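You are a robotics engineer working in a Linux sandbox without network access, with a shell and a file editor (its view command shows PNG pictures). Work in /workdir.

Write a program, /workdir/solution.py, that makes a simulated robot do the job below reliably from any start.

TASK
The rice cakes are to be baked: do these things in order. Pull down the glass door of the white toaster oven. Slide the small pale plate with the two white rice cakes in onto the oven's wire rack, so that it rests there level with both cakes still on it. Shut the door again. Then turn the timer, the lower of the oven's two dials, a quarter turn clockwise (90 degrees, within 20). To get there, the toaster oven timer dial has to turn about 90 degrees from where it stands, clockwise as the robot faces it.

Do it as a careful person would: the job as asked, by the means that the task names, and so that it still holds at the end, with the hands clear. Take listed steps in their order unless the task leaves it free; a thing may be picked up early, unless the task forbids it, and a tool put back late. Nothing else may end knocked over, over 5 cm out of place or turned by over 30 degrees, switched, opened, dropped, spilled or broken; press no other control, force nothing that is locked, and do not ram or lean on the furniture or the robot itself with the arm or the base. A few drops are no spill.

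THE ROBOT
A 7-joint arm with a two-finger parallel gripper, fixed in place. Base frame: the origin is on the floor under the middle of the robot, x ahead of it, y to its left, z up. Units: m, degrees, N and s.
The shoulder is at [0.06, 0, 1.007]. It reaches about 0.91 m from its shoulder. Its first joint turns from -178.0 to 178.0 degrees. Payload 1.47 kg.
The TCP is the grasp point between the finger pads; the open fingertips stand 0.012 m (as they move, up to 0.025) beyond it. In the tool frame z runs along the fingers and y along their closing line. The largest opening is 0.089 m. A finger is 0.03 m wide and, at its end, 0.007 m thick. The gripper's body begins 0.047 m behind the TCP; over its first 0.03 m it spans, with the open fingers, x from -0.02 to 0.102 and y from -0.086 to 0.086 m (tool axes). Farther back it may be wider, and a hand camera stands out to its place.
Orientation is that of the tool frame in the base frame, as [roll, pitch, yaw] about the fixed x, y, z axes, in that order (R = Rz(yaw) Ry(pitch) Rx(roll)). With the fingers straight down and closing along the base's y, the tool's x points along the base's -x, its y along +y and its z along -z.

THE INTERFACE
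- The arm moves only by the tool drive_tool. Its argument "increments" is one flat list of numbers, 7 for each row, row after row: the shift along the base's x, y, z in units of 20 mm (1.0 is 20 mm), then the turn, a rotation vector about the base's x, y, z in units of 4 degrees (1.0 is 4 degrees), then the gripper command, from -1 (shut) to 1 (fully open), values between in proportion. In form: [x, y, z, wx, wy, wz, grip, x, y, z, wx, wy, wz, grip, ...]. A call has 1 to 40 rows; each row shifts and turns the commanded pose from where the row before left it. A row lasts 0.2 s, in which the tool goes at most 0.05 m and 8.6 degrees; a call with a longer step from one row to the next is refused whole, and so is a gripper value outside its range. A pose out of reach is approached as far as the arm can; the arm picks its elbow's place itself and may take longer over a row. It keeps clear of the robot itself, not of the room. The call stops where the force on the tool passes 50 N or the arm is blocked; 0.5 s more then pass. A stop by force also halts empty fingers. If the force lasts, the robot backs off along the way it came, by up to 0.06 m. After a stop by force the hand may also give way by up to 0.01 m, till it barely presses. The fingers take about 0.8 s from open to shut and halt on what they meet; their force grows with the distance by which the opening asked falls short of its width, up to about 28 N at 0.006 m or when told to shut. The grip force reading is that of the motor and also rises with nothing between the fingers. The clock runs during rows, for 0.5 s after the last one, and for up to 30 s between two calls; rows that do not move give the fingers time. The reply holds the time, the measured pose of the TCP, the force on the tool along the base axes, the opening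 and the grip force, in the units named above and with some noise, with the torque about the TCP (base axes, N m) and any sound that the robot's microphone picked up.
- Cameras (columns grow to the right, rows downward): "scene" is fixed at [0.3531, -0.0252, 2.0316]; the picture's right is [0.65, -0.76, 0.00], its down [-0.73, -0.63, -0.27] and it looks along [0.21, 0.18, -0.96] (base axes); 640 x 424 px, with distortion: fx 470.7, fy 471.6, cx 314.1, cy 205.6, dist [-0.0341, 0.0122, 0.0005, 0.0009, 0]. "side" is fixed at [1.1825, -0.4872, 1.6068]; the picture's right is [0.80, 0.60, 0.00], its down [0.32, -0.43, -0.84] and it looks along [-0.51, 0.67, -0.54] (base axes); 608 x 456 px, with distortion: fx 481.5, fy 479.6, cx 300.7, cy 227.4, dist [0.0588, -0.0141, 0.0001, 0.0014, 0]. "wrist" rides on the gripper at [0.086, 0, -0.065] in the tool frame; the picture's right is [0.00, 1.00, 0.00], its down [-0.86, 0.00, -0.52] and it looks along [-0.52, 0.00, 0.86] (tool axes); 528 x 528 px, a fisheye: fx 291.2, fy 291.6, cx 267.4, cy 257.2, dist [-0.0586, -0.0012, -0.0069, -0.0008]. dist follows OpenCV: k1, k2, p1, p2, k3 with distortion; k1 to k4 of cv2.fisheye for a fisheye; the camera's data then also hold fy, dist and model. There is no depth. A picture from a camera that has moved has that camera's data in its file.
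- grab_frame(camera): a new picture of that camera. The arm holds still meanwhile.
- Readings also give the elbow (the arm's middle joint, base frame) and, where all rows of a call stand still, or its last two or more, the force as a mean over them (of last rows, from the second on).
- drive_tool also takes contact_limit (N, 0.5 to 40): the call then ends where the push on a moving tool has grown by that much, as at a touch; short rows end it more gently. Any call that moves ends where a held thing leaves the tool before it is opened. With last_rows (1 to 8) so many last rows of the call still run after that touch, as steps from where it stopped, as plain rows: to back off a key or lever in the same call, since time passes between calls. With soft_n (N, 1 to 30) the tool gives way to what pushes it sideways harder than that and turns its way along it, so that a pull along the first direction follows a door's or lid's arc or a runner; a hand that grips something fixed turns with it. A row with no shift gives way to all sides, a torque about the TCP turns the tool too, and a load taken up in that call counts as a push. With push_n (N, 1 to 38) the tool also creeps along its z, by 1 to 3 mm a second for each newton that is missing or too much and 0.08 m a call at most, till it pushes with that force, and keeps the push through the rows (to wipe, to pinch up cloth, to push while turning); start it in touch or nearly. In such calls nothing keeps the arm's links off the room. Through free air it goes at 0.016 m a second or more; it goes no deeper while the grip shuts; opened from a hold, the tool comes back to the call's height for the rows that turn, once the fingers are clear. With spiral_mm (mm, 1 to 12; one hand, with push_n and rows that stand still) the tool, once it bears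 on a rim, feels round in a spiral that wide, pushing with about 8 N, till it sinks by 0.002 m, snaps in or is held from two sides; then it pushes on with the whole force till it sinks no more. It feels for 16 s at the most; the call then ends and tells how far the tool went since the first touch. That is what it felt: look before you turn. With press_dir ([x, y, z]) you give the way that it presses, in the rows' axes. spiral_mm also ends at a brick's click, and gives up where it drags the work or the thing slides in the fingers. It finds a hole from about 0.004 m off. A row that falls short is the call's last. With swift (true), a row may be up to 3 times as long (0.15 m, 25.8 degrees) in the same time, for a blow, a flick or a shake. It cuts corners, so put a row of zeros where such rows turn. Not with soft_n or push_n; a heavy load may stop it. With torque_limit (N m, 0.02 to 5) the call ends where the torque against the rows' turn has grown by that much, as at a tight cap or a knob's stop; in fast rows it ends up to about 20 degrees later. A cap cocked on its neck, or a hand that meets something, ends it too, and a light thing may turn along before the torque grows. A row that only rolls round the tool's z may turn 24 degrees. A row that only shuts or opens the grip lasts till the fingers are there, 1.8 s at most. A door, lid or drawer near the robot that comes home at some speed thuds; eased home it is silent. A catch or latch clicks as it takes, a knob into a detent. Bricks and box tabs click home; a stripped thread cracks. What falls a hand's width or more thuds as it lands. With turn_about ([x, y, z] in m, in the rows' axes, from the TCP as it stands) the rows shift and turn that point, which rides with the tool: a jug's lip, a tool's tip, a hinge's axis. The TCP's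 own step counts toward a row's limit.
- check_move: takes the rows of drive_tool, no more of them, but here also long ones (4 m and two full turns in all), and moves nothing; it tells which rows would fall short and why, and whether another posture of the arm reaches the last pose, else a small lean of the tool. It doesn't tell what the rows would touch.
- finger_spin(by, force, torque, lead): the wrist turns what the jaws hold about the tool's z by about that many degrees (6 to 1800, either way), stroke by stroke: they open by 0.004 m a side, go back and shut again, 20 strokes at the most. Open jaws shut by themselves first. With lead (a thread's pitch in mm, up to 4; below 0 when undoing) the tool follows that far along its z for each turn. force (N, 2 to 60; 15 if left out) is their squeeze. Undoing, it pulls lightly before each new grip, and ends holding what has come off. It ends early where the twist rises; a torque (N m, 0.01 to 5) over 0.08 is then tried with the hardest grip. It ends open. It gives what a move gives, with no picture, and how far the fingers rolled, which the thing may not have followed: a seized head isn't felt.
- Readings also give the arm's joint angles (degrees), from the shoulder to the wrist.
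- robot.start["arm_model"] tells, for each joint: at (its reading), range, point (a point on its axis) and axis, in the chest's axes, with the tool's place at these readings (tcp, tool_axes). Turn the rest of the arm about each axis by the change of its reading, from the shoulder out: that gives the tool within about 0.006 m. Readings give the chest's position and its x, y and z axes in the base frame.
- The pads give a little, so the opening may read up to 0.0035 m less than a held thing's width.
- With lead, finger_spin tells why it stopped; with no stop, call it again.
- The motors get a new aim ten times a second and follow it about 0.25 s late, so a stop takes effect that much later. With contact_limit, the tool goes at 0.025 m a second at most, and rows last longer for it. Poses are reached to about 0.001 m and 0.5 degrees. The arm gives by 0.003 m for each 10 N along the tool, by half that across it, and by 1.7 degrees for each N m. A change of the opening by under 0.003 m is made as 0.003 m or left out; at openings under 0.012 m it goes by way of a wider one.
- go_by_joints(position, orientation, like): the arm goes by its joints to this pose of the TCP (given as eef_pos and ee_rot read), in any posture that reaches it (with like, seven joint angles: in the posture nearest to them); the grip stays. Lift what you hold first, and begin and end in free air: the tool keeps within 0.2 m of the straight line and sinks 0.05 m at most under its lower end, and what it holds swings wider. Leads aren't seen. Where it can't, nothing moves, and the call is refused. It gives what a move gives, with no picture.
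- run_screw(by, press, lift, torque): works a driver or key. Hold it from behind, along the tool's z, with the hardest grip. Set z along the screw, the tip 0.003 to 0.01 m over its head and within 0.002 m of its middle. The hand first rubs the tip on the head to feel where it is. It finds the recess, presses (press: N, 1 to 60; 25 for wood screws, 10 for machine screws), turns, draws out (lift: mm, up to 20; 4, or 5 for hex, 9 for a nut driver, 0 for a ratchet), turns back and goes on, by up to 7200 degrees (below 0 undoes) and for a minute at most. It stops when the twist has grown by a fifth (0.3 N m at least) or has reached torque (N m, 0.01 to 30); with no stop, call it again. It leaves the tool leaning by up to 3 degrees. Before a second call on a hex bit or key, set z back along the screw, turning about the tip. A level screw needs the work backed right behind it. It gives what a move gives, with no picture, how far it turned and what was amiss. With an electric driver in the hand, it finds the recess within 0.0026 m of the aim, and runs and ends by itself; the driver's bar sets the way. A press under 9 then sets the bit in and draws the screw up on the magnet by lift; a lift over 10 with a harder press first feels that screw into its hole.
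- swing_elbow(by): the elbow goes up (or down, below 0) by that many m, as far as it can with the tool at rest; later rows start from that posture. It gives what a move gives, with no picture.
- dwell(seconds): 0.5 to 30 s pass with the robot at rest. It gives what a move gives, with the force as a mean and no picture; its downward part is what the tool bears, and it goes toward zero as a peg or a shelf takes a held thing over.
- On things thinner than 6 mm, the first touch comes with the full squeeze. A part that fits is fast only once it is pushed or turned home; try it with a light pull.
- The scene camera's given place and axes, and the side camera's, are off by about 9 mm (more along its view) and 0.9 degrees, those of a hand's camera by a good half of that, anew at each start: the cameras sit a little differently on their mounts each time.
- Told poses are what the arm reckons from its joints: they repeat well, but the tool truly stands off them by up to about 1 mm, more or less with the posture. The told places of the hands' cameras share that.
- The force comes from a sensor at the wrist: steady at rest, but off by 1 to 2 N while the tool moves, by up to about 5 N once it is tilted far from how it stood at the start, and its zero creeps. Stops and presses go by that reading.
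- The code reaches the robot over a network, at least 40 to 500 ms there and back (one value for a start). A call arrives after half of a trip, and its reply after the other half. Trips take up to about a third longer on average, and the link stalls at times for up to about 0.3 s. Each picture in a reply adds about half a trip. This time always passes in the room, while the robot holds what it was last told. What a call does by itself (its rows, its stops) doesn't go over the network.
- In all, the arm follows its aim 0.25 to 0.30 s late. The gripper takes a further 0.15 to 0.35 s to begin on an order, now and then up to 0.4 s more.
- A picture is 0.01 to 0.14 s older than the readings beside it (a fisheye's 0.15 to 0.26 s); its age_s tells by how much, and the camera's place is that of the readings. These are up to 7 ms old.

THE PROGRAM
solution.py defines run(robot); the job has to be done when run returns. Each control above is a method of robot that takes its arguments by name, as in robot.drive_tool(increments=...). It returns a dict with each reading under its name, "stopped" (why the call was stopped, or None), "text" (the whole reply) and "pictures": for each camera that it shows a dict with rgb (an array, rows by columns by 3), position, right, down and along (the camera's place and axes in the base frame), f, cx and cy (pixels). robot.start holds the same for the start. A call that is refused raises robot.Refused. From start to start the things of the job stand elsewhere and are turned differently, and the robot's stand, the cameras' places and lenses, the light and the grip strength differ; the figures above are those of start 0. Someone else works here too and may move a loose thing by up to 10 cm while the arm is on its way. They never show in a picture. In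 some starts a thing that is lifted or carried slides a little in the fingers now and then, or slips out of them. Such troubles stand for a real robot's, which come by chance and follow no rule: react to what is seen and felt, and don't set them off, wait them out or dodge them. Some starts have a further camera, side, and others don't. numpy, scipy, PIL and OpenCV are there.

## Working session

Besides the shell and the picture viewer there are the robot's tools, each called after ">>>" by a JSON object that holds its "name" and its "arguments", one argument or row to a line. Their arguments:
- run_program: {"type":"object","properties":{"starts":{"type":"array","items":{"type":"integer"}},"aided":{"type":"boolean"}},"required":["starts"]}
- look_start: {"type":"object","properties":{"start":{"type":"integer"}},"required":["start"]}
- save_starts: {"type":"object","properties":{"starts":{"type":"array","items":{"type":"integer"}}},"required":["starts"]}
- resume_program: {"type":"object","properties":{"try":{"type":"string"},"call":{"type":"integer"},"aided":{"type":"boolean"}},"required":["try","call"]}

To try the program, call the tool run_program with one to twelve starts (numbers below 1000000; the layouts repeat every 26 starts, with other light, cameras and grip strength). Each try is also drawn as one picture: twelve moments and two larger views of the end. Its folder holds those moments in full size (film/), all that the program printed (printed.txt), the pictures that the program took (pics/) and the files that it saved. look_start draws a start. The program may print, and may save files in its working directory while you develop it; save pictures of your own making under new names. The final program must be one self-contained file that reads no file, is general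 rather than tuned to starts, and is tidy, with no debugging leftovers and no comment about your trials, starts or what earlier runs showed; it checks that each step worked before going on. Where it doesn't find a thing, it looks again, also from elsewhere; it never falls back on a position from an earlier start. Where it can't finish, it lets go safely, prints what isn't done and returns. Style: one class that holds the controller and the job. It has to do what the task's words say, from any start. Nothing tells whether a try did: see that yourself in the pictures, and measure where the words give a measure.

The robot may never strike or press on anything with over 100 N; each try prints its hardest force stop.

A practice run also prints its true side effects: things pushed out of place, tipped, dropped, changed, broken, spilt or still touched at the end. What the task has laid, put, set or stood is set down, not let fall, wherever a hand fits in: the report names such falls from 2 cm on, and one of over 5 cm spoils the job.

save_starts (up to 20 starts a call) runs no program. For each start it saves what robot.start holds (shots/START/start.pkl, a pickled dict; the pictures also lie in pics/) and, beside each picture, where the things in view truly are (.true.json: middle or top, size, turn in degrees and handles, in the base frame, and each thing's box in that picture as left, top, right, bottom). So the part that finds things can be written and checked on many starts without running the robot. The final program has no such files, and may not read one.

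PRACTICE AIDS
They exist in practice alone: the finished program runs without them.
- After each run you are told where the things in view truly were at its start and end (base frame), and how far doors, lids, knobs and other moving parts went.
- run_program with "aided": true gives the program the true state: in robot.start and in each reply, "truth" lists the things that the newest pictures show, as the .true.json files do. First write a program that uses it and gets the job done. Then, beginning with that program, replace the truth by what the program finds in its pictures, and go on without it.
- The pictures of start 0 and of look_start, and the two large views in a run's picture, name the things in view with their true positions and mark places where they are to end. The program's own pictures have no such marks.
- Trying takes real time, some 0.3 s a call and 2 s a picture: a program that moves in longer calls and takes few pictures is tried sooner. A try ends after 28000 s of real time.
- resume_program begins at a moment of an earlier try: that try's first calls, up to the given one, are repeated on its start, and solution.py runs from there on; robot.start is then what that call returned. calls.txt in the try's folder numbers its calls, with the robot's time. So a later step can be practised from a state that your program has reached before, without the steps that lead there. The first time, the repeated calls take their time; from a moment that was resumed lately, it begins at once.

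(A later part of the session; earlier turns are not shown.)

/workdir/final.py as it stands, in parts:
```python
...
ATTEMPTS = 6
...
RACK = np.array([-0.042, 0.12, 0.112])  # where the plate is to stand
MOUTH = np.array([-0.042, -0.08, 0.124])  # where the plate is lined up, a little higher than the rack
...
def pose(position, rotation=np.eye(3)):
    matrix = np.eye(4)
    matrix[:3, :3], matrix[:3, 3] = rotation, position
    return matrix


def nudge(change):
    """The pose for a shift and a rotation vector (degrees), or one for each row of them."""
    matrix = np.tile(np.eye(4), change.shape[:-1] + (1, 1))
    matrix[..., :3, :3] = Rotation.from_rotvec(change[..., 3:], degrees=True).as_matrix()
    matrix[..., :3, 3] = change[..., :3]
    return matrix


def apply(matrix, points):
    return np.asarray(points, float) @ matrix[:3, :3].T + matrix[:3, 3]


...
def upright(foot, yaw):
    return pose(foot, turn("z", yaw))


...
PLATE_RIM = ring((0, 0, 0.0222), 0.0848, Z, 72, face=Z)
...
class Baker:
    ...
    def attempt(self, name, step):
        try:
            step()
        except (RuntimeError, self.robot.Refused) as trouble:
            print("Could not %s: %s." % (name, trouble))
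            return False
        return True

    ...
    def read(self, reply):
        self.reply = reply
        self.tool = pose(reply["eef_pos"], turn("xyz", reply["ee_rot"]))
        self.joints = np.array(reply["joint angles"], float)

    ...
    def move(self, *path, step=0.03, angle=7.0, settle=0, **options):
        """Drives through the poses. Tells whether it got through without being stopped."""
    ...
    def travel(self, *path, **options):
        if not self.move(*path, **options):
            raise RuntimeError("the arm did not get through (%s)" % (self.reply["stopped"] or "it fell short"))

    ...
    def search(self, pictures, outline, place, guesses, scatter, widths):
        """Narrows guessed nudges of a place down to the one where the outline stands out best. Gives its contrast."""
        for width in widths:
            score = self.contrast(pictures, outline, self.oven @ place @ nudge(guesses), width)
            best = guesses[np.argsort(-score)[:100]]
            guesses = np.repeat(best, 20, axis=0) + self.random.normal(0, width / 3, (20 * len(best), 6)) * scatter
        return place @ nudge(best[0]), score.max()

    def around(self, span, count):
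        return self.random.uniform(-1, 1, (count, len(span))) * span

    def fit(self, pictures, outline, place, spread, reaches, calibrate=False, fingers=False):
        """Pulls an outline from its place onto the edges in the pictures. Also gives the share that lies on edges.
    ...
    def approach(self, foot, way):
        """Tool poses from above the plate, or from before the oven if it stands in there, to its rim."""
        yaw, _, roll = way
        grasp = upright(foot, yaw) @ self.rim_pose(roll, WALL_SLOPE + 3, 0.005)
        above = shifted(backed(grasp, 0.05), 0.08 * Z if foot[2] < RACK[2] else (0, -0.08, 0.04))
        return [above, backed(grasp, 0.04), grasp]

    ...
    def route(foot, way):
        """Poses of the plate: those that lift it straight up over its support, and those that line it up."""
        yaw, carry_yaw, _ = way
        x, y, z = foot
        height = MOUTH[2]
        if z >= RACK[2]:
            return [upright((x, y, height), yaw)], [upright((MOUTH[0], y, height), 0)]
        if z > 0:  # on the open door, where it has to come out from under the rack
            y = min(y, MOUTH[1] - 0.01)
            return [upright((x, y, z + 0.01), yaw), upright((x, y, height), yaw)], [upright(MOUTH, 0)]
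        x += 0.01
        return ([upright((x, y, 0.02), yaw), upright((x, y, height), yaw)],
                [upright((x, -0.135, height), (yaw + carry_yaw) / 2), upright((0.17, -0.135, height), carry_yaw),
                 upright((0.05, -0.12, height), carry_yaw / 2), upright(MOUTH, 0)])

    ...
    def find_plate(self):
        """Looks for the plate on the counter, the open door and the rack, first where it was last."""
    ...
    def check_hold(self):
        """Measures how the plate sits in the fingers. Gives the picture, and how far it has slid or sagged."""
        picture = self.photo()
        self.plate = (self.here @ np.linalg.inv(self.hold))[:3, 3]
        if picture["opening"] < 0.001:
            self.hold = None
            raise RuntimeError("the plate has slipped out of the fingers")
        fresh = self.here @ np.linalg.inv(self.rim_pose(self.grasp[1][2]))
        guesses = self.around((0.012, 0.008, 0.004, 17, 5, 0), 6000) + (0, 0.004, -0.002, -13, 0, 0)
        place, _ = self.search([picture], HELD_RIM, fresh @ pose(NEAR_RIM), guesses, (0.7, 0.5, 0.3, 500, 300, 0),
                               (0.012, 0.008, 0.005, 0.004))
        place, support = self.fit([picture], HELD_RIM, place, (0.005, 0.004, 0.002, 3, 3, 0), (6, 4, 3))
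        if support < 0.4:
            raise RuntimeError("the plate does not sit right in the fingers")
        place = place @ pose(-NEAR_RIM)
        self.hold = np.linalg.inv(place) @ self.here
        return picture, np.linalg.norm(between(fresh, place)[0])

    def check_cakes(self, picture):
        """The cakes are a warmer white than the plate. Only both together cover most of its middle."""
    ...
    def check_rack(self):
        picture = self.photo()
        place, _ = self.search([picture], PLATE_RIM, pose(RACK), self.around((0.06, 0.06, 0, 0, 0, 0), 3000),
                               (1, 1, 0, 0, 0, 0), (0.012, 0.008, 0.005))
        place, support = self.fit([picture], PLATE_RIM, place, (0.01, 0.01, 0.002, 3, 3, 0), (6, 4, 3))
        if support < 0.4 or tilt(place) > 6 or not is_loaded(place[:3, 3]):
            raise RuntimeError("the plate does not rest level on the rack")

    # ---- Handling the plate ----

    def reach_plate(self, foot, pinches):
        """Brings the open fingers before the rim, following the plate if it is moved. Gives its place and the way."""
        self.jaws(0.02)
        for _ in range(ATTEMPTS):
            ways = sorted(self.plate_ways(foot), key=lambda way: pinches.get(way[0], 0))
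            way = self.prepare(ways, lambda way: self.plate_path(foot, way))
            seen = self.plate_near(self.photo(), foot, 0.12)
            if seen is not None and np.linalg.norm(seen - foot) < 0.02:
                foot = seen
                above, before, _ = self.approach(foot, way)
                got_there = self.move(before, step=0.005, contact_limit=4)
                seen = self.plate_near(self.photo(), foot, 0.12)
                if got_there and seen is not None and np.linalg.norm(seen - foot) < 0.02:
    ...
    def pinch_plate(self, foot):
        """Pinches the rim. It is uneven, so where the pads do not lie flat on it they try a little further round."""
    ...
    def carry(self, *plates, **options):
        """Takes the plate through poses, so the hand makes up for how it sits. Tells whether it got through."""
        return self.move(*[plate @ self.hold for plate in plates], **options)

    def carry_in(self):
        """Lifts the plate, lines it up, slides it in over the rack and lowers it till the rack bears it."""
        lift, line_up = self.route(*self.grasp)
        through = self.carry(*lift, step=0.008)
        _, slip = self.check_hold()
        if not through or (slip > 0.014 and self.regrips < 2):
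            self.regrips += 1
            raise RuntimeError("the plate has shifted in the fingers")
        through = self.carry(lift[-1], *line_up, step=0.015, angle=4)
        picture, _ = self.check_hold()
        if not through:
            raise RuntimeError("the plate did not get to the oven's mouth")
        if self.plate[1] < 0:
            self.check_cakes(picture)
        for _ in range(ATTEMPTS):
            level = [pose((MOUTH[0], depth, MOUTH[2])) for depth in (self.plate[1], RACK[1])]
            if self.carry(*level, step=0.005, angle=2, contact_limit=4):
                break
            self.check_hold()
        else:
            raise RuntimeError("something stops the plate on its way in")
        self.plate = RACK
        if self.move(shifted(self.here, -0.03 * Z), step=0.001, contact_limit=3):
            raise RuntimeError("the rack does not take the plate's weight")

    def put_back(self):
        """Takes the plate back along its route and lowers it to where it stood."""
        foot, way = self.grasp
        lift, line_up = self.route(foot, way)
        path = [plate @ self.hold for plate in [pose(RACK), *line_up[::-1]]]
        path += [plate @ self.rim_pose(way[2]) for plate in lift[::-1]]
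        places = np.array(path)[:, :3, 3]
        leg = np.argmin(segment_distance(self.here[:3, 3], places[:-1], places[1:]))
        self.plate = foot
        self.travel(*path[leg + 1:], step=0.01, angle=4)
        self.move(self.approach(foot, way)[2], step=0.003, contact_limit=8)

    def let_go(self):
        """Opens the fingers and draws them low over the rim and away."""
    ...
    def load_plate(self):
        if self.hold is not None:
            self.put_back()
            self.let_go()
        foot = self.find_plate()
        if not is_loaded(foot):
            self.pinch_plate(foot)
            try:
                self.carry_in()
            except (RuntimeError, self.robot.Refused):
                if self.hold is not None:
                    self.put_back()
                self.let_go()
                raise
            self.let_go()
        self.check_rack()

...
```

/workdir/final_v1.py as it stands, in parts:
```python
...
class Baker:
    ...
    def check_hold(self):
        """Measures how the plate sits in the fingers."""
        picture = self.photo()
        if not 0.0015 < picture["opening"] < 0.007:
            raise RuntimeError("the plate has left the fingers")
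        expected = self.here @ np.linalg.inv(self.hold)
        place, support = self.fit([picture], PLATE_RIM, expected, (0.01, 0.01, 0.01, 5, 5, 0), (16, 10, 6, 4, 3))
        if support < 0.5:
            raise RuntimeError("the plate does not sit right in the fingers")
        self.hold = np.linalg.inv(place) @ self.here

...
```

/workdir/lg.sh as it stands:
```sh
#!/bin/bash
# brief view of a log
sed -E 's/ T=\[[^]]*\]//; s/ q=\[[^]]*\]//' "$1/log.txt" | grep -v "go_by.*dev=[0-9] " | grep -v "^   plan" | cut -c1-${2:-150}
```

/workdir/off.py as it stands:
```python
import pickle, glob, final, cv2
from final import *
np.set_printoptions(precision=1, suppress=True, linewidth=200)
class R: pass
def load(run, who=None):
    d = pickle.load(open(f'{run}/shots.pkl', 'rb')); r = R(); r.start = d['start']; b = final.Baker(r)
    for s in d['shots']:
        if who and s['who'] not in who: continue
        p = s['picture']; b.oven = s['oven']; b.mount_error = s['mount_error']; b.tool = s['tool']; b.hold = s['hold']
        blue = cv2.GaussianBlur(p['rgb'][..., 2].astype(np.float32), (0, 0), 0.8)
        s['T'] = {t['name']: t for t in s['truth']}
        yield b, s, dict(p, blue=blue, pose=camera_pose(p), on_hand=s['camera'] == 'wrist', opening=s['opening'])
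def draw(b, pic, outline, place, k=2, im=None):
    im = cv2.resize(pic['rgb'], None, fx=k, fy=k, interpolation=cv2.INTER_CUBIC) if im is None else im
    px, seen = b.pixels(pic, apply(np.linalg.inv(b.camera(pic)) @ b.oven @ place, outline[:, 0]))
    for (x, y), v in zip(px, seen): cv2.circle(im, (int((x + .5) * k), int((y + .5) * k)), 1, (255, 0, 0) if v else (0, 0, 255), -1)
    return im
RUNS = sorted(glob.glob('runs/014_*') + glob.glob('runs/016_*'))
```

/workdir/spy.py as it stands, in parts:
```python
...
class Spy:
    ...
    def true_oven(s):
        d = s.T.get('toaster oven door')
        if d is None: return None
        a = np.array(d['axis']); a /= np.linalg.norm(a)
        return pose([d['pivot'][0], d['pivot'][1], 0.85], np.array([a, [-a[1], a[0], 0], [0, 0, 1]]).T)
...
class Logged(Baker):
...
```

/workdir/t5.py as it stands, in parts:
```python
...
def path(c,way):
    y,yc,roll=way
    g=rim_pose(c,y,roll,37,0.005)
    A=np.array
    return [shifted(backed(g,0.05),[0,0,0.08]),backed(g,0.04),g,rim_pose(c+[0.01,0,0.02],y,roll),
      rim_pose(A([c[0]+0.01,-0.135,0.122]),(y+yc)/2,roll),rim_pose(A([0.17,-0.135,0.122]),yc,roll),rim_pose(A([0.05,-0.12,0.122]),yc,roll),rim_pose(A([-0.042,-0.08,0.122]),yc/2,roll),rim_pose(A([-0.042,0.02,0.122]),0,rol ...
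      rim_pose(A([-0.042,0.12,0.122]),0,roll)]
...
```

```bash
cd /workdir; python3 - <<'EOF'
s=open('final.py').read()
def rep(a,b):
    global s
    assert s.count(a)==1,a; s=s.replace(a,b)
rep('''        self.travel(*path[leg + 1:], step=0.01, angle=4)
        self.move(self.approach(foot, way)[2], step=0.003, contact_limit=8)
''','''        if self.move(*path[leg + 1:], step=0.01, angle=4):
            self.move(self.approach(foot, way)[2], step=0.003, contact_limit=8)
        elif self.holds_plate:
            raise RuntimeError("the plate did not get back to where it stood")
''')
rep('''        if picture["opening"] < 0.001:
            self.hold = None
            raise''','''        if not self.holds_plate:
            raise''')
rep('''        if support < 0.4:
            raise RuntimeError("the plate does not sit''','''        if support < 0.5:
            raise RuntimeError("the plate does not sit''')
rep('''    # ---- Handling the plate ----

''','''    # ---- Handling the plate ----

    @property
    def holds_plate(self):
        return self.hold is not None and self.reply["opening"] > 0.001

''')
rep('''        """Takes the plate back along its route and lowers it to where it stood."""
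        foot, way = self.grasp
''','''        """Takes the plate, if it is still held, back along its route and lowers it to where it stood."""
        if not self.holds_plate:
            return
        foot, way = self.grasp
''')
rep('''                if self.hold is not None:
                    self.put_back()
                self.let_go()
                raise''','''                self.put_back()
                self.let_go()
                raise''')
open('final.py','w').write(s)
EOF
cat > body.py <<'EOF'


def run(robot):
    spy = Spy(robot); b = Logged(spy); spy.b = b
    b.oven = spy.true_oven(); b.door = b.door_goal = 88; b.grip = 2 * 0.03 / 0.089 - 1
    b.mount_error = nudge(np.array([0.0036, 0.003, 0.0035, -0.1, 0.6, -0.3]))
    try:
        b.pinch_plate(b.find_plate()); RACK[1] = 0.09; b.carry_in(); RACK[1] = 0.12; b.let_go()
        print(b.attempt('check', b.check_rack))
        print(any(b.attempt('load', b.load_plate) for _ in range(3)))
    finally: pickle.dump(dict(shots=spy.shots, start=spy.start), open('shots.pkl', 'wb'))
EOF
cat final.py spy.py body.py > solution.py; sed -n 56,69p runs/024_start0/calls.txt | tr '\n' ';'
```

```text
56 73.0 s drive_tool;57 74.8 s drive_tool;58 77.8 s drive_tool;59 78.9 s dwell;60 79.0 s grab_frame;61 80.9 s go_by_joints;62 82.1 s go_by_joints;63 83.3 s go_by_joints;64 84.7 s go_by_joints;65 85.8 s go_by_joints;66 87.2 s go_by_joints;67 87.2 s check_move;68 88.3 s dwell;69 88.4 s grab_frame;
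```

>>> {"name": "resume_program", "arguments": {
  "try": "024_start0",
  "call": 66,
  "aided": true
}}

```text
start 0: the program ran to its end; ended at 279 s after 133 calls; force stops 0; side effects: none; picture: runs/028_start0/film.png
truly, at the start (base frame, m): toaster oven door middle [0.564, 0.336, 0.988], turned to -0.0 degrees (shut 0.0, open 88.0); small plate middle [0.951, 0.156, 0.862], turned -157.0 degrees; toaster oven timer dial middle [0.703, 0.178, 0.94], turned to 0.0 degrees (shut 0.0, open 270.0); bottle cap middle [0.403, 0.545, 1.045], turned -45.0 degrees; empty tea bottle middle [0.403, 0.545, 0.95], turned -45.0 degrees
truly, at the end (base frame, m): toaster oven door middle [0.482, 0.254, 0.876], turned to 88.0 degrees (shut 0.0, open 88.0); small plate middle [0.622, 0.398, 0.975], turned -155.0 degrees; toaster oven rack top [0.667, 0.445, 0.962], turned -45.0 degrees; toaster oven timer dial middle [0.703, 0.178, 0.94], turned to 0.0 degrees (shut 0.0, open 270.0); hard rice cake middle [0.604, 0.39, 0.975], turned -155.0 degrees; toaster oven temperature dial middle [0.703, 0.178, 1.035], turned to 0.0 degrees (shut 0.0, open 270.0); hard rice cake middle [0.645, 0.409, 0.975], turned -155.0 degrees; bottle cap middle [0.403, 0.545, 1.045], turned -45.0 degrees; empty tea bottle middle [0.403, 0.545, 0.95], turned -45.0 degrees
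truly, parts that move: toaster oven door turns from 0 (shut) to 88 (open) degrees: -0 at the start, -0 to 88 on the way, 88 at the end; toaster oven timer dial turns from 0 (shut) to 270 (open) degrees: 0 at the start, 0 to 0 on the way, 0 at the end; toaster oven temperature dial turns from 0 (shut) to 270 (open) degrees: 0 at the start, 0 to 0 on the way, 0 at the end; seasoning drawer slides from 0 (shut) to 328 (open) mm: 0 at the start, 0 to 0 on the way, 0 at the end; kitchen timer minute key slides from 0 (shut) to 2 (open) mm: -0 at the start, -0 to -0 on the way, -0 at the end; rice cooker stop button slides from 0 (shut) to 2 (open) mm: -0 at the start, -0 to -0 on the way, -0 at the end; kitchen timer seconds key slides from 0 (shut) to 2 (open) mm: -0 at the start, -0 to -0 on the way, -0 at the end; lunch box drawer slides from 0 (shut) to 328 (open) mm: 0 at the start, 0 to 0 on the way, 0 at the end
Could not check: the plate does not rest level on the rack.
False
Could not load: the plate does not sit right in the fingers.
Could not load: the plate does not sit right in the fingers.
Could not load: the plate does not sit right in the fingers.
False
```

```bash
cd /workdir; ./lg.sh runs/028_start0 150 | grep -v "search\|let_go\|reach_plate:drive" | sed -n 9,48p; export OMP_NUM_THREADS=1; python3 - <<'EOF'
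from off import *
ims=[]
for b,s,p in load('runs/028_start0',('check_hold','reach_plate')):
    if 'small plate' not in s['T']: continue
    c=apply(np.linalg.inv(b.oven),s['T']['small plate']['centre'])
    if c[0]<0.1 and c[1]>0 and len(ims)<3: ims.append(draw(b,p,PLATE_RIM,pose(c-(0,0,0.0125)),1))
cv2.imwrite('v.png',np.hstack(ims)[...,::-1])
EOF
```

```text
14 pinch_plate:drive t=102.2 L=[363.3  31.4  53.3] F=[ 0.1  0.  -0.1] o=20.3 
15 pinch_plate:drive t=104.5 L=[362.7  62.4  29.7] F=[-0.1 -0.1  0. ] o=20.3 
16 pinch_plate:drive t=105.9 L=[363.2  62.3  29.6] F=[ 0.3 -0.3  0.9] o=3.2 
17 carry_in:drive t=109.7 L=[372.9  58.9 149. ] F=[-0.2  0.4 -3.4] o=3.2 
19 check_hold:grab_ wrist TRUE door 88.0 plate [371.9 142.8 133. ] tilt 1 dial 0.0
   fit [371.2  61.  142.3] [ 0.4 -1.   0.1] support 0.78 check_hold
   SLIP 3.7
20 carry_in:drive t=120.0 L=[  93.6 -210.4  152.4] F=[-0.4  0.1 -3.3] o=3.2 
21 carry_in:drive t=123.6 L=[ -38.7 -165.2  152.4] F=[ 0.2 -0.1 -3. ] o=3.2 
23 check_hold:grab_ wrist TRUE door 88.0 plate [-40.3 -81.3 136. ] tilt 1 dial 0.0
   fit [ -39.9 -159.9  145.1] [0.3 0.6 0.1] support 0.98 check_hold
   SLIP 3.3
24 carry_in:drive t=133.7 L=[-39.5  -0.6 153.5] F=[-0.1  0.2 -3.2] o=3.2 
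25 carry_in:drive t=137.6 L=[-38.1  -1.1 140.7] F=[-0.5  0.5 -2.3] o=2.8 stopped in row 16: the force on the tool changed by as much as was asked; the
==  check
30 check_rack:grab_ wrist TRUE door 88.0 plate [-40.3  82.7 125. ] tilt 0 dial 0.0
   fit [-38.8  82.5 113.5] [0.6 0.1 0. ] support 0.89 check_rack
==  check False
==  load
   WAY 90
40 find_plate:grab_ wrist TRUE door 88.0 plate [-40.3  82.7 125. ] tilt 0 dial 0.0
   fit [-39.8  82.5 113.3] [ 0.2 -0.   0. ] support 0.8 plate_near
   WAY (0, 0, 90)
51 reach_plate:grab_ wrist TRUE door 88.0 plate [-40.3  82.7 125. ] tilt 0 dial 0.0
   fit [-39.2  82.5 113.1] [0.4 0.2 0. ] support 0.85 plate_near
54 reach_plate:grab_ wrist TRUE door 88.0 plate [-40.3  82.7 125. ] tilt 0 dial 0.0
   fit [-40.5  84.1 114. ] [1.2 1.3 0. ] support 0.82 plate_near
55 pinch_plate:drive t=176.3 L=[-40.6 -32.2 166.4] F=[-0.1 -0.2  0.2] o=19.9 
56 pinch_plate:drive t=178.6 L=[-40.2  -0.2 141.5] F=[-0.1 -0.2  0.2] o=19.9 
57 pinch_plate:drive t=180.0 L=[-41.2  -0.4 141.7] F=[ 0.4 -0.5  0.3] o=3.2 
58 carry_in:drive t=181.2 L=[-40.7  -4.3 150. ] F=[-0.4 -0.1 -3.1] o=3.2 
60 check_hold:grab_ wrist TRUE door 88.0 plate [-40.3  79.9 134. ] tilt 1 dial 0.0
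   fit [-41.7  -8.  147.6] [-1.8  0.6  0.1] support 0.42 check_hold
61 put_back:drive t=183.6 L=[-40.8  -4.2 150.3] F=[-0.1  0.1 -3.4] o=3.2 
62 put_back:drive t=184.9 L=[-40.7  -0.4 142.9] F=[-0.  -0.1 -0.6] o=2.8 
==  load False
==  load
71 find_plate:go_by t=200.2 L=[-101.8  -62.2  216.8] F=[-0.1 -0.   0.2] o=14.0 dev=18 
   WAY 90
74 find_plate:grab_ wrist TRUE door 88.0 plate [-40.3  82.7 125. ] tilt 0 dial 0.0
```

View /workdir/v.png

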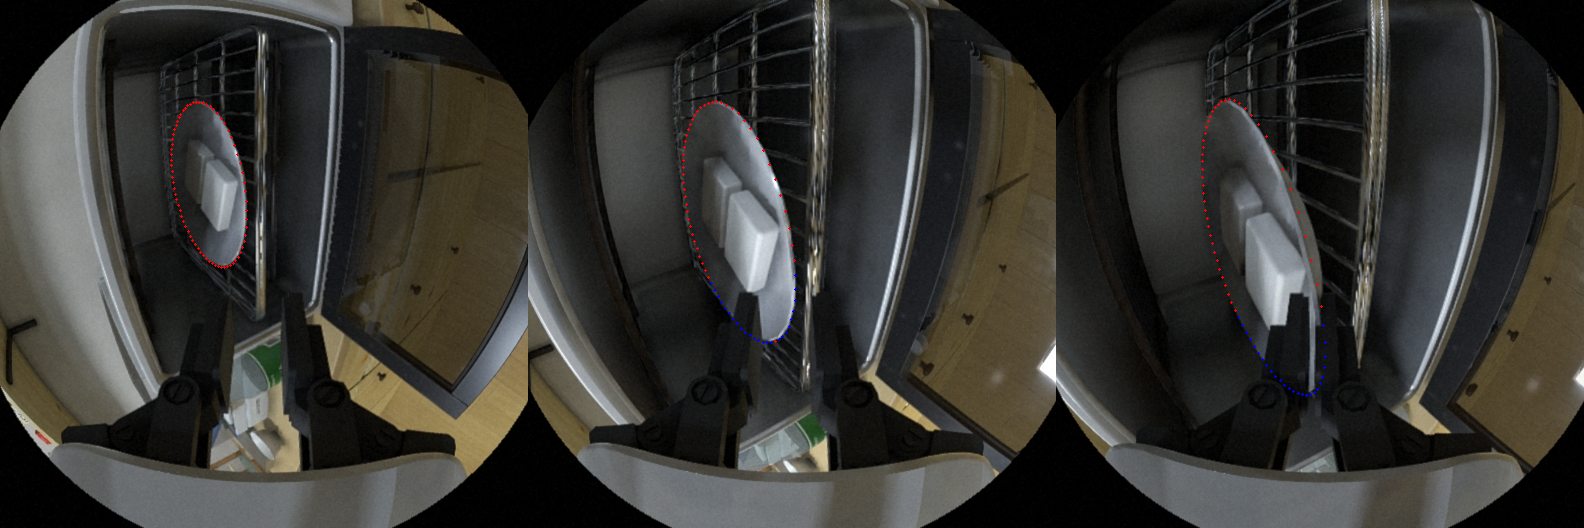

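```bash
cd /workdir; python3 - <<'EOF'
s=open('final.py').read()
def rep(a,b):
    global s
    assert s.count(a)==1,a; s=s.replace(a,b)
rep('''        if z >= RACK[2]:
            return [upright((x, y, height), yaw)], [upright((MOUTH[0], y, height), 0)]
        if z > 0:  # on the open door, where it has to come out from under the rack
            y = min(y, MOUTH[1] - 0.01)
            return [upright((x, y, z + 0.01), yaw), upright((x, y, height), yaw)], [upright(MOUTH, 0)]
''','''        if z > 0:  # on the rack or the open door, from where it has to come out of the oven first
            out, low = min(y, MOUTH[1] - 0.01), z + height - RACK[2]
            return [upright(place, yaw) for place in ((x, y, low), (x, out, low), (x, out, height))], [pose(MOUTH)]
''')
rep('''upright((0.05, -0.12, height), carry_yaw / 2), upright(MOUTH, 0)])''','''upright((0.05, -0.12, height), carry_yaw / 2), pose(MOUTH)])''')
rep('''"""Poses of the plate: those that lift it straight up over its support, and those that line it up."""''','''"""Poses of the plate: those that lift it off its support, and those that line it up."""''')
rep('''        if self.plate[1] < 0:
            self.check_cakes(picture)
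        for _ in range(ATTEMPTS):
            level = [pose((MOUTH[0], depth, MOUTH[2])) for depth in (self.plate[1], RACK[1])]
            if self.carry(*level, step=0.005, angle=2, contact_limit=4):
                break
            self.check_hold()
''','''        self.check_cakes(picture)
        for _ in range(ATTEMPTS):
            if self.carry(pose(MOUTH), pose((*RACK[:2], MOUTH[2])), step=0.005, angle=2, contact_limit=4):
                break
            self.carry(pose(MOUTH), step=0.005, angle=2)
            self.check_hold()
''')
open('final.py','w').write(s)
EOF
cat final.py spy.py body.py > solution.py
```

```text
(no output)
```

>>> {"name": "resume_program", "arguments": {
  "try": "024_start0",
  "call": 66,
  "aided": true
}}

```text
start 0: the program ran to its end; ended at 212 s after 73 calls; force stops 0; side effects: none; picture: runs/029_start0/film.png
truly, at the start (base frame, m): toaster oven door middle [0.564, 0.336, 0.988], turned to -0.0 degrees (shut 0.0, open 88.0); small plate middle [0.951, 0.156, 0.862], turned -157.0 degrees; toaster oven timer dial middle [0.703, 0.178, 0.94], turned to 0.0 degrees (shut 0.0, open 270.0); bottle cap middle [0.403, 0.545, 1.045], turned -45.0 degrees; empty tea bottle middle [0.403, 0.545, 0.95], turned -45.0 degrees
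truly, at the end (base frame, m): toaster oven door middle [0.482, 0.254, 0.876], turned to 88.0 degrees (shut 0.0, open 88.0); small plate middle [0.641, 0.42, 0.975], turned -156.0 degrees; toaster oven rack top [0.667, 0.445, 0.962], turned -45.0 degrees; toaster oven timer dial middle [0.703, 0.178, 0.94], turned to 0.0 degrees (shut 0.0, open 270.0); hard rice cake middle [0.623, 0.412, 0.975], turned -156.0 degrees; toaster oven temperature dial middle [0.703, 0.178, 1.035], turned to 0.0 degrees (shut 0.0, open 270.0); hard rice cake middle [0.664, 0.43, 0.975], turned -156.0 degrees; bottle cap middle [0.403, 0.545, 1.045], turned -45.0 degrees; empty tea bottle middle [0.403, 0.545, 0.95], turned -45.0 degrees
truly, parts that move: toaster oven door turns from 0 (shut) to 88 (open) degrees: -0 at the start, -0 to 88 on the way, 88 at the end; toaster oven timer dial turns from 0 (shut) to 270 (open) degrees: 0 at the start, 0 to 0 on the way, 0 at the end; toaster oven temperature dial turns from 0 (shut) to 270 (open) degrees: 0 at the start, 0 to 0 on the way, 0 at the end; seasoning drawer slides from 0 (shut) to 328 (open) mm: 0 at the start, 0 to 0 on the way, 0 at the end; kitchen timer minute key slides from 0 (shut) to 2 (open) mm: -0 at the start, -0 to -0 on the way, -0 at the end; rice cooker stop button slides from 0 (shut) to 2 (open) mm: -0 at the start, -0 to -0 on the way, -0 at the end; kitchen timer seconds key slides from 0 (shut) to 2 (open) mm: -0 at the start, -0 to -0 on the way, -0 at the end; lunch box drawer slides from 0 (shut) to 328 (open) mm: 0 at the start, 0 to 0 on the way, 0 at the end
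Could not check: the plate does not rest level on the rack.
False
True
```

```bash
cd /workdir; export OMP_NUM_THREADS=1; cat > t25.py <<'EOF'
from off import *
from multiprocessing import Pool
def near(b,p,t,span,sp):
    g,_=b.search([p],PLATE_RIM,pose(t),b.around((span,span,0,0,0,0),5000),(1,1,0,0,0,0),(0.012,0.008,0.005))
    return b.fit([p],PLATE_RIM,g,sp,(6,4,3))[1]
def job(run):
    o={'rack+':[],'rack-':[],'door-':[],'check+':[],'check-':[]}
    for b,s,p in load(run,('door_angle','check_rack')):
        A,B=(0.01,0.01,0.001,1,1,0),(0.01,0.01,0.002,3,3,0)
        if s['who']=='check_rack':
            o['rack+'].append(near(b,p,RACK,0.1,A)); o['check+'].append(near(b,p,RACK,0.06,B)); o['door-'].append(near(b,p,(-0.04,-0.1,0.033),0.1,A))
        elif s['T'].get('toaster oven door',{}).get('now',0)>80:
            o['rack-'].append(near(b,p,RACK,0.1,A)); o['check-'].append(near(b,p,RACK,0.06,B)); o['door-'].append(near(b,p,(-0.04,-0.1,0.033),0.1,A))
    return o
if __name__=='__main__':
    with Pool(2) as P: R=P.map(job,sorted(glob.glob('runs/02[3-6]_*')),chunksize=1)
    np.set_printoptions(precision=2)
    for k in R[0]:
        v=np.sort([x for r in R for x in r[k]]); print(k,len(v),v[:5] if '+' in k else v[-5:])
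EOF
timeout 570 python3 t25.py; cat final.py spy.py > solution.py
```

```text
rack+ 23 [0.67 0.68 0.68 0.68 0.68]
rack- 24 [0.55 0.56 0.56 0.57 0.57]
door- 47 [0.39 0.42 0.43 0.43 0.43]
check+ 23 [0.65 0.68 0.68 0.68 0.69]
check- 24 [0.57 0.57 0.57 0.6  0.6 ]
```

>>> {"name": "run_program", "arguments": {
  "starts": [39,32,40,43,35,42,27,37],
  "aided": true
}}

```text
start 39: the program ran to its end; ended at 362 s after 215 calls; force stops 0; side effects: none; picture: runs/030_start39/film.png
truly, at the start (base frame, m): toaster oven door middle [0.352, 0.478, 0.988], turned to -0.0 degrees (shut 0.0, open 88.0); small plate middle [0.751, 0.264, 0.862], turned 112.0 degrees; toaster oven timer dial middle [0.491, 0.319, 0.94], turned to 0.0 degrees (shut 0.0, open 270.0); toaster oven temperature dial middle [0.491, 0.319, 1.035], turned to 0.0 degrees (shut 0.0, open 270.0)
truly, at the end (base frame, m): toaster oven door middle [0.352, 0.478, 0.988], turned to -0.0 degrees (shut 0.0, open 88.0); small plate middle [0.433, 0.563, 0.975], turned 125.0 degrees; toaster oven timer dial middle [0.491, 0.319, 0.94], turned to 92.7 degrees (shut 0.0, open 270.0); toaster oven temperature dial middle [0.491, 0.319, 1.035], turned to 0.0 degrees (shut 0.0, open 270.0); hard rice cake middle [0.448, 0.543, 0.975], turned 126.0 degrees; hard rice cake middle [0.421, 0.58, 0.975], turned 125.0 degrees; seasoning drawer middle [0.637, 0.397, 0.718], slid to 0.0 (shut 0.0, open 0.328)
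truly, parts that move: toaster oven door turns from 0 (shut) to 88 (open) degrees: -0 at the start, -0 to 88 on the way, -0 at the end; toaster oven timer dial turns from 0 (shut) to 270 (open) degrees: 0 at the start, 0 to 93 on the way, 92.7 at the end; toaster oven temperature dial turns from 0 (shut) to 270 (open) degrees: 0 at the start, 0 to 0 on the way, 0 at the end; seasoning drawer slides from 0 (shut) to 328 (open) mm: 0 at the start, 0 to 0 on the way, 0 at the end; cloth drawer slides from 0 (shut) to 328 (open) mm: 0 at the start, 0 to 0 on the way, 0 at the end; dish dryer timer turns from 0 (shut) to 180 (open) degrees: 0 at the start, 0 to 0 on the way, 0 at the end; rice cooker stop button slides from 0 (shut) to 2 (open) mm: -0 at the start, -0 to -0 on the way, -0 at the end; rice cooker start button slides from 0 (shut) to 2 (open) mm: -0 at the start, -0 to -0 on the way, -0 at the end
The rice cakes are in the oven, the door is shut and the timer is set.

start 32: the program ran to its end; ended at 386 s after 189 calls; force stops 0; side effects: none; picture: runs/030_start32/film.png
truly, at the start (base frame, m): toaster oven door middle [0.352, 0.478, 0.988], turned to -0.0 degrees (shut 0.0, open 88.0); small plate middle [0.653, 0.312, 0.862], turned -159.0 degrees; toaster oven timer dial middle [0.491, 0.319, 0.94], turned to 0.0 degrees (shut 0.0, open 270.0); bottle cap middle [0.191, 0.686, 1.045], turned -45.0 degrees
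truly, at the end (base frame, m): toaster oven door middle [0.352, 0.478, 0.988], turned to -0.0 degrees (shut 0.0, open 88.0); small plate middle [0.428, 0.559, 0.975], turned -158.0 degrees; toaster oven timer dial middle [0.491, 0.319, 0.94], turned to 91.9 degrees (shut 0.0, open 270.0); toaster oven temperature dial middle [0.491, 0.319, 1.035], turned to 0.0 degrees (shut 0.0, open 270.0); hard rice cake middle [0.409, 0.552, 0.975], turned -158.0 degrees; hard rice cake middle [0.452, 0.569, 0.975], turned -158.0 degrees; seasoning drawer middle [0.637, 0.397, 0.718], slid to 0.0 (shut 0.0, open 0.328)
truly, parts that move: toaster oven door turns from 0 (shut) to 88 (open) degrees: -0 at the start, -0 to 88 on the way, -0 at the end; toaster oven timer dial turns from 0 (shut) to 270 (open) degrees: 0 at the start, 0 to 92.4 on the way, 91.9 at the end; toaster oven temperature dial turns from 0 (shut) to 270 (open) degrees: 0 at the start, 0 to 0 on the way, 0 at the end; dish dryer timer turns from 0 (shut) to 180 (open) degrees: 0 at the start, 0 to 0 on the way, 0 at the end; cloth drawer slides from 0 (shut) to 328 (open) mm: 0 at the start, 0 to 0 on the way, 0 at the end; seasoning drawer slides from 0 (shut) to 328 (open) mm: 0 at the start, 0 to 0 on the way, 0 at the end; rice cooker stop button slides from 0 (shut) to 2 (open) mm: -0 at the start, -0 to -0 on the way, -0 at the end; kitchen timer minute key slides from 0 (shut) to 2 (open) mm: -0 at the start, -0 to -0 on the way, -0 at the end
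The rice cakes are in the oven, the door is shut and the timer is set.

start 40: the program ran to its end; ended at 320 s after 200 calls; force stops 0; side effects: none; picture: runs/030_start40/film.png
truly, at the start (base frame, m): toaster oven door middle [0.352, 0.478, 0.988], turned to -0.0 degrees (shut 0.0, open 88.0); small plate middle [0.755, 0.268, 0.862], turned 106.0 degrees; toaster oven timer dial middle [0.491, 0.319, 0.94], turned to 0.0 degrees (shut 0.0, open 270.0); bottle cap middle [0.191, 0.686, 1.045], turned -45.0 degrees; toaster oven temperature dial middle [0.491, 0.319, 1.035], turned to 0.0 degrees (shut 0.0, open 270.0); empty tea bottle middle [0.191, 0.686, 0.95], turned -45.0 degrees
truly, at the end (base frame, m): toaster oven door middle [0.352, 0.478, 0.988], turned to -0.0 degrees (shut 0.0, open 88.0); small plate middle [0.433, 0.565, 0.975], turned 91.0 degrees; toaster oven timer dial middle [0.491, 0.319, 0.94], turned to 91.5 degrees (shut 0.0, open 270.0); toaster oven temperature dial middle [0.491, 0.319, 1.035], turned to 0.0 degrees (shut 0.0, open 270.0); hard rice cake middle [0.433, 0.539, 0.975], turned 91.0 degrees; hard rice cake middle [0.433, 0.585, 0.975], turned 90.0 degrees; seasoning drawer middle [0.637, 0.397, 0.718], slid to 0.0 (shut 0.0, open 0.328)
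truly, parts that move: toaster oven door turns from 0 (shut) to 88 (open) degrees: -0 at the start, -0 to 88 on the way, -0 at the end; toaster oven timer dial turns from 0 (shut) to 270 (open) degrees: 0 at the start, 0 to 91.8 on the way, 91.5 at the end; toaster oven temperature dial turns from 0 (shut) to 270 (open) degrees: 0 at the start, 0 to 0 on the way, 0 at the end; seasoning drawer slides from 0 (shut) to 328 (open) mm: 0 at the start, 0 to 0 on the way, 0 at the end; dish dryer timer turns from 0 (shut) to 180 (open) degrees: 0 at the start, 0 to 0 on the way, 0 at the end; cloth drawer slides from 0 (shut) to 328 (open) mm: 0 at the start, 0 to 0 on the way, 0 at the end; rice cooker stop button slides from 0 (shut) to 2 (open) mm: -0 at the start, -0 to -0 on the way, -0 at the end; kitchen timer minute key slides from 0 (shut) to 2 (open) mm: -0 at the start, -0 to -0 on the way, -0 at the end
The rice cakes are in the oven, the door is shut and the timer is set.

start 43: the program ran to its end; ended at 333 s after 179 calls; force stops 0; side effects: none; picture: runs/030_start43/film.png
truly, at the start (base frame, m): toaster oven door middle [0.352, 0.478, 0.988], turned to -0.0 degrees (shut 0.0, open 88.0); small plate middle [0.684, 0.256, 0.862], turned -80.0 degrees; toaster oven timer dial middle [0.491, 0.319, 0.94], turned to 0.0 degrees (shut 0.0, open 270.0); toaster oven temperature dial middle [0.491, 0.319, 1.035], turned to 0.0 degrees (shut 0.0, open 270.0)
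truly, at the end (base frame, m): toaster oven door middle [0.352, 0.478, 0.988], turned to -0.0 degrees (shut 0.0, open 88.0); small plate middle [0.429, 0.557, 0.975], turned -78.0 degrees; toaster oven timer dial middle [0.491, 0.319, 0.94], turned to 90.4 degrees (shut 0.0, open 270.0); toaster oven temperature dial middle [0.491, 0.319, 1.035], turned to 0.0 degrees (shut 0.0, open 270.0); hard rice cake middle [0.434, 0.537, 0.975], turned -78.0 degrees; hard rice cake middle [0.424, 0.582, 0.975], turned -78.0 degrees; seasoning drawer middle [0.637, 0.397, 0.718], slid to 0.0 (shut 0.0, open 0.328)
truly, parts that move: toaster oven door turns from 0 (shut) to 88 (open) degrees: -0 at the start, -0 to 88 on the way, -0 at the end; toaster oven timer dial turns from 0 (shut) to 270 (open) degrees: 0 at the start, 0 to 90.7 on the way, 90.4 at the end; toaster oven temperature dial turns from 0 (shut) to 270 (open) degrees: 0 at the start, 0 to 0 on the way, 0 at the end; seasoning drawer slides from 0 (shut) to 328 (open) mm: 0 at the start, 0 to 0 on the way, 0 at the end; dish dryer timer turns from 0 (shut) to 180 (open) degrees: 0 at the start, 0 to 0 on the way, 0 at the end; cloth drawer slides from 0 (shut) to 328 (open) mm: 0 at the start, 0 to 0 on the way, 0 at the end; rice cooker stop button slides from 0 (shut) to 2 (open) mm: -0 at the start, -0 to -0 on the way, -0 at the end; kitchen timer minute key slides from 0 (shut) to 2 (open) mm: -0 at the start, -0 to -0 on the way, -0 at the end
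The rice cakes are in the oven, the door is shut and the timer is set.

start 35: the program ran to its end; ended at 269 s after 147 calls; force stops 0; side effects: none; picture: runs/030_start35/film.png
truly, at the start (base frame, m): toaster oven door middle [0.389, -0.687, 0.988], turned to -0.0 degrees (shut 0.0, open 88.0); small plate middle [0.052, -0.812, 0.862], turned 157.0 degrees; toaster oven timer dial middle [0.178, -0.673, 0.94], turned to 0.0 degrees (shut 0.0, open 270.0)
truly, at the end (base frame, m): toaster oven door middle [0.389, -0.687, 0.988], turned to -0.0 degrees (shut 0.0, open 88.0); small plate middle [0.397, -0.81, 0.975], turned 156.0 degrees; toaster oven timer dial middle [0.178, -0.673, 0.94], turned to 90.4 degrees (shut 0.0, open 270.0); toaster oven temperature dial middle [0.178, -0.673, 1.035], turned to 0.0 degrees (shut 0.0, open 270.0); hard rice cake middle [0.38, -0.803, 0.975], turned 157.0 degrees; seasoning drawer middle [0.13, -0.831, 0.718], slid to 0.0 (shut 0.0, open 0.328)
truly, parts that move: toaster oven door turns from 0 (shut) to 88 (open) degrees: -0 at the start, -0 to 88 on the way, -0 at the end; toaster oven timer dial turns from 0 (shut) to 270 (open) degrees: 0 at the start, 0 to 90.8 on the way, 90.4 at the end; toaster oven temperature dial turns from 0 (shut) to 270 (open) degrees: 0 at the start, 0 to 0 on the way, 0 at the end; seasoning drawer slides from 0 (shut) to 328 (open) mm: 0 at the start, 0 to 0 on the way, 0 at the end; dish dryer timer turns from 0 (shut) to 180 (open) degrees: 0 at the start, 0 to 0 on the way, 0 at the end; cloth drawer slides from 0 (shut) to 328 (open) mm: 0 at the start, 0 to 0 on the way, 0 at the end; kitchen timer minute key slides from 0 (shut)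 to 2 (open) mm: -0 at the start, -0 to -0 on the way, -0 at the end; rice cooker stop button slides from 0 (shut) to 2 (open) mm: -0 at the start, -0 to -0 on the way, -0 at the end
The rice cakes are in the oven, the door is shut and the timer is set.

start 42: the program ran to its end; ended at 305 s after 166 calls; force stops 0; side effects: none; picture: runs/030_start42/film.png
truly, at the start (base frame, m): toaster oven door middle [0.548, -0.494, 0.988], turned to -0.0 degrees (shut 0.0, open 88.0); small plate middle [0.401, -0.831, 0.862], turned 125.0 degrees; toaster oven timer dial middle [0.39, -0.632, 0.94], turned to 0.0 degrees (shut 0.0, open 270.0)
truly, at the end (base frame, m): toaster oven door middle [0.548, -0.494, 0.988], turned to -0.0 degrees (shut 0.0, open 88.0); small plate middle [0.63, -0.568, 0.975], turned 113.0 degrees; toaster oven timer dial middle [0.39, -0.632, 0.94], turned to 89.5 degrees (shut 0.0, open 270.0); toaster oven temperature dial middle [0.39, -0.632, 1.035], turned to 0.0 degrees (shut 0.0, open 270.0); hard rice cake middle [0.622, -0.549, 0.975], turned 113.0 degrees; hard rice cake middle [0.64, -0.592, 0.975], turned 113.0 degrees; seasoning drawer middle [0.467, -0.778, 0.718], slid to 0.0 (shut 0.0, open 0.328)
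truly, parts that move: toaster oven door turns from 0 (shut) to 88 (open) degrees: -0 at the start, -0 to 88 on the way, -0 at the end; toaster oven timer dial turns from 0 (shut) to 270 (open) degrees: 0 at the start, 0 to 90 on the way, 89.5 at the end; toaster oven temperature dial turns from 0 (shut) to 270 (open) degrees: 0 at the start, 0 to 0 on the way, 0 at the end; seasoning drawer slides from 0 (shut) to 328 (open) mm: 0 at the start, 0 to 0 on the way, 0 at the end; cloth drawer slides from 0 (shut) to 328 (open) mm: 0 at the start, 0 to 0 on the way, 0 at the end; dish dryer timer turns from 0 (shut) to 180 (open) degrees: 0 at the start, 0 to 0 on the way, 0 at the end; kitchen timer minute key slides from 0 (shut) to 2 (open) mm: -0 at the start, -0 to -0 on the way, -0 at the end; snack drawer slides from 0 (shut) to 328 (open) mm: 0 at the start, 0 to 0 on the way, 0 at the end
The rice cakes are in the oven, the door is shut and the timer is set.

start 27: the program ran to its end; ended at 321 s after 176 calls; force stops 0; side effects: none; picture: runs/030_start27/film.png
truly, at the start (base frame, m): toaster oven door middle [0.564, 0.336, 0.988], turned to -0.0 degrees (shut 0.0, open 88.0); small plate middle [0.969, 0.119, 0.862], turned -78.0 degrees; toaster oven timer dial middle [0.703, 0.178, 0.94], turned to 0.0 degrees (shut 0.0, open 270.0)
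truly, at the end (base frame, m): toaster oven door middle [0.564, 0.336, 0.988], turned to -0.0 degrees (shut 0.0, open 88.0); small plate middle [0.65, 0.415, 0.975], turned -69.0 degrees; toaster oven timer dial middle [0.703, 0.178, 0.94], turned to 90.4 degrees (shut 0.0, open 270.0); toaster oven temperature dial middle [0.703, 0.178, 1.035], turned to 0.0 degrees (shut 0.0, open 270.0); hard rice cake middle [0.657, 0.397, 0.975], turned -69.0 degrees; hard rice cake middle [0.641, 0.44, 0.975], turned -69.0 degrees; seasoning drawer middle [0.849, 0.256, 0.718], slid to 0.0 (shut 0.0, open 0.328)
truly, parts that move: toaster oven door turns from 0 (shut) to 88 (open) degrees: -0 at the start, -0 to 88 on the way, -0 at the end; toaster oven timer dial turns from 0 (shut) to 270 (open) degrees: 0 at the start, 0 to 90.8 on the way, 90.4 at the end; toaster oven temperature dial turns from 0 (shut) to 270 (open) degrees: 0 at the start, 0 to 0 on the way, 0 at the end; seasoning drawer slides from 0 (shut) to 328 (open) mm: 0 at the start, 0 to 0 on the way, 0 at the end; kitchen timer minute key slides from 0 (shut) to 2 (open) mm: -0 at the start, -0 to -0 on the way, -0 at the end; rice cooker stop button slides from 0 (shut) to 2 (open) mm: -0 at the start, -0 to -0 on the way, -0 at the end; kitchen timer seconds key slides from 0 (shut) to 2 (open) mm: -0 at the start, -0 to -0 on the way, -0 at the end; lunch box drawer slides from 0 (shut) to 328 (open) mm: 0 at the start, 0 to 0 on the way, 0 at the end
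The rice cakes are in the oven, the door is shut and the timer is set.

start 37: the program ran to its end; ended at 242 s after 149 calls; force stops 0; side effects: none; picture: runs/030_start37/film.png
truly, at the start (base frame, m): toaster oven door middle [0.564, 0.336, 0.988], turned to -0.0 degrees (shut 0.0, open 88.0); small plate middle [0.941, 0.058, 0.862], turned 23.0 degrees; toaster oven timer dial middle [0.703, 0.178, 0.94], turned to 0.0 degrees (shut 0.0, open 270.0)
truly, at the end (base frame, m): toaster oven door middle [0.564, 0.336, 0.988], turned to -0.0 degrees (shut 0.0, open 88.0); small plate middle [0.641, 0.418, 0.975], turned 38.0 degrees; toaster oven timer dial middle [0.703, 0.178, 0.94], turned to 90.6 degrees (shut 0.0, open 270.0); toaster oven temperature dial middle [0.703, 0.178, 1.035], turned to 0.0 degrees (shut 0.0, open 270.0); hard rice cake middle [0.622, 0.403, 0.975], turned 38.0 degrees; hard rice cake middle [0.658, 0.431, 0.975], turned 38.0 degrees; seasoning drawer middle [0.849, 0.256, 0.718], slid to 0.0 (shut 0.0, open 0.328)
truly, parts that move: toaster oven door turns from 0 (shut) to 88 (open) degrees: -0 at the start, -0 to 88 on the way, -0 at the end; toaster oven timer dial turns from 0 (shut) to 270 (open) degrees: 0 at the start, 0 to 91 on the way, 90.6 at the end; toaster oven temperature dial turns from 0 (shut) to 270 (open) degrees: 0 at the start, 0 to 0 on the way, 0 at the end; seasoning drawer slides from 0 (shut) to 328 (open) mm: 0 at the start, 0 to 0 on the way, 0 at the end; kitchen timer minute key slides from 0 (shut) to 2 (open) mm: -0 at the start, -0 to -0 on the way, -0 at the end; rice cooker stop button slides from 0 (shut) to 2 (open) mm: -0 at the start, -0 to -0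 on the way, -0 at the end; kitchen timer seconds key slides from 0 (shut) to 2 (open) mm: -0 at the start, -0 to -0 on the way, -0 at the end; kitchen timer start key slides from 0 (shut) to 2 (open) mm: -0 at the start, -0 to -0 on the way, -0 at the end
The rice cakes are in the oven, the door is shut and the timer is set.
```

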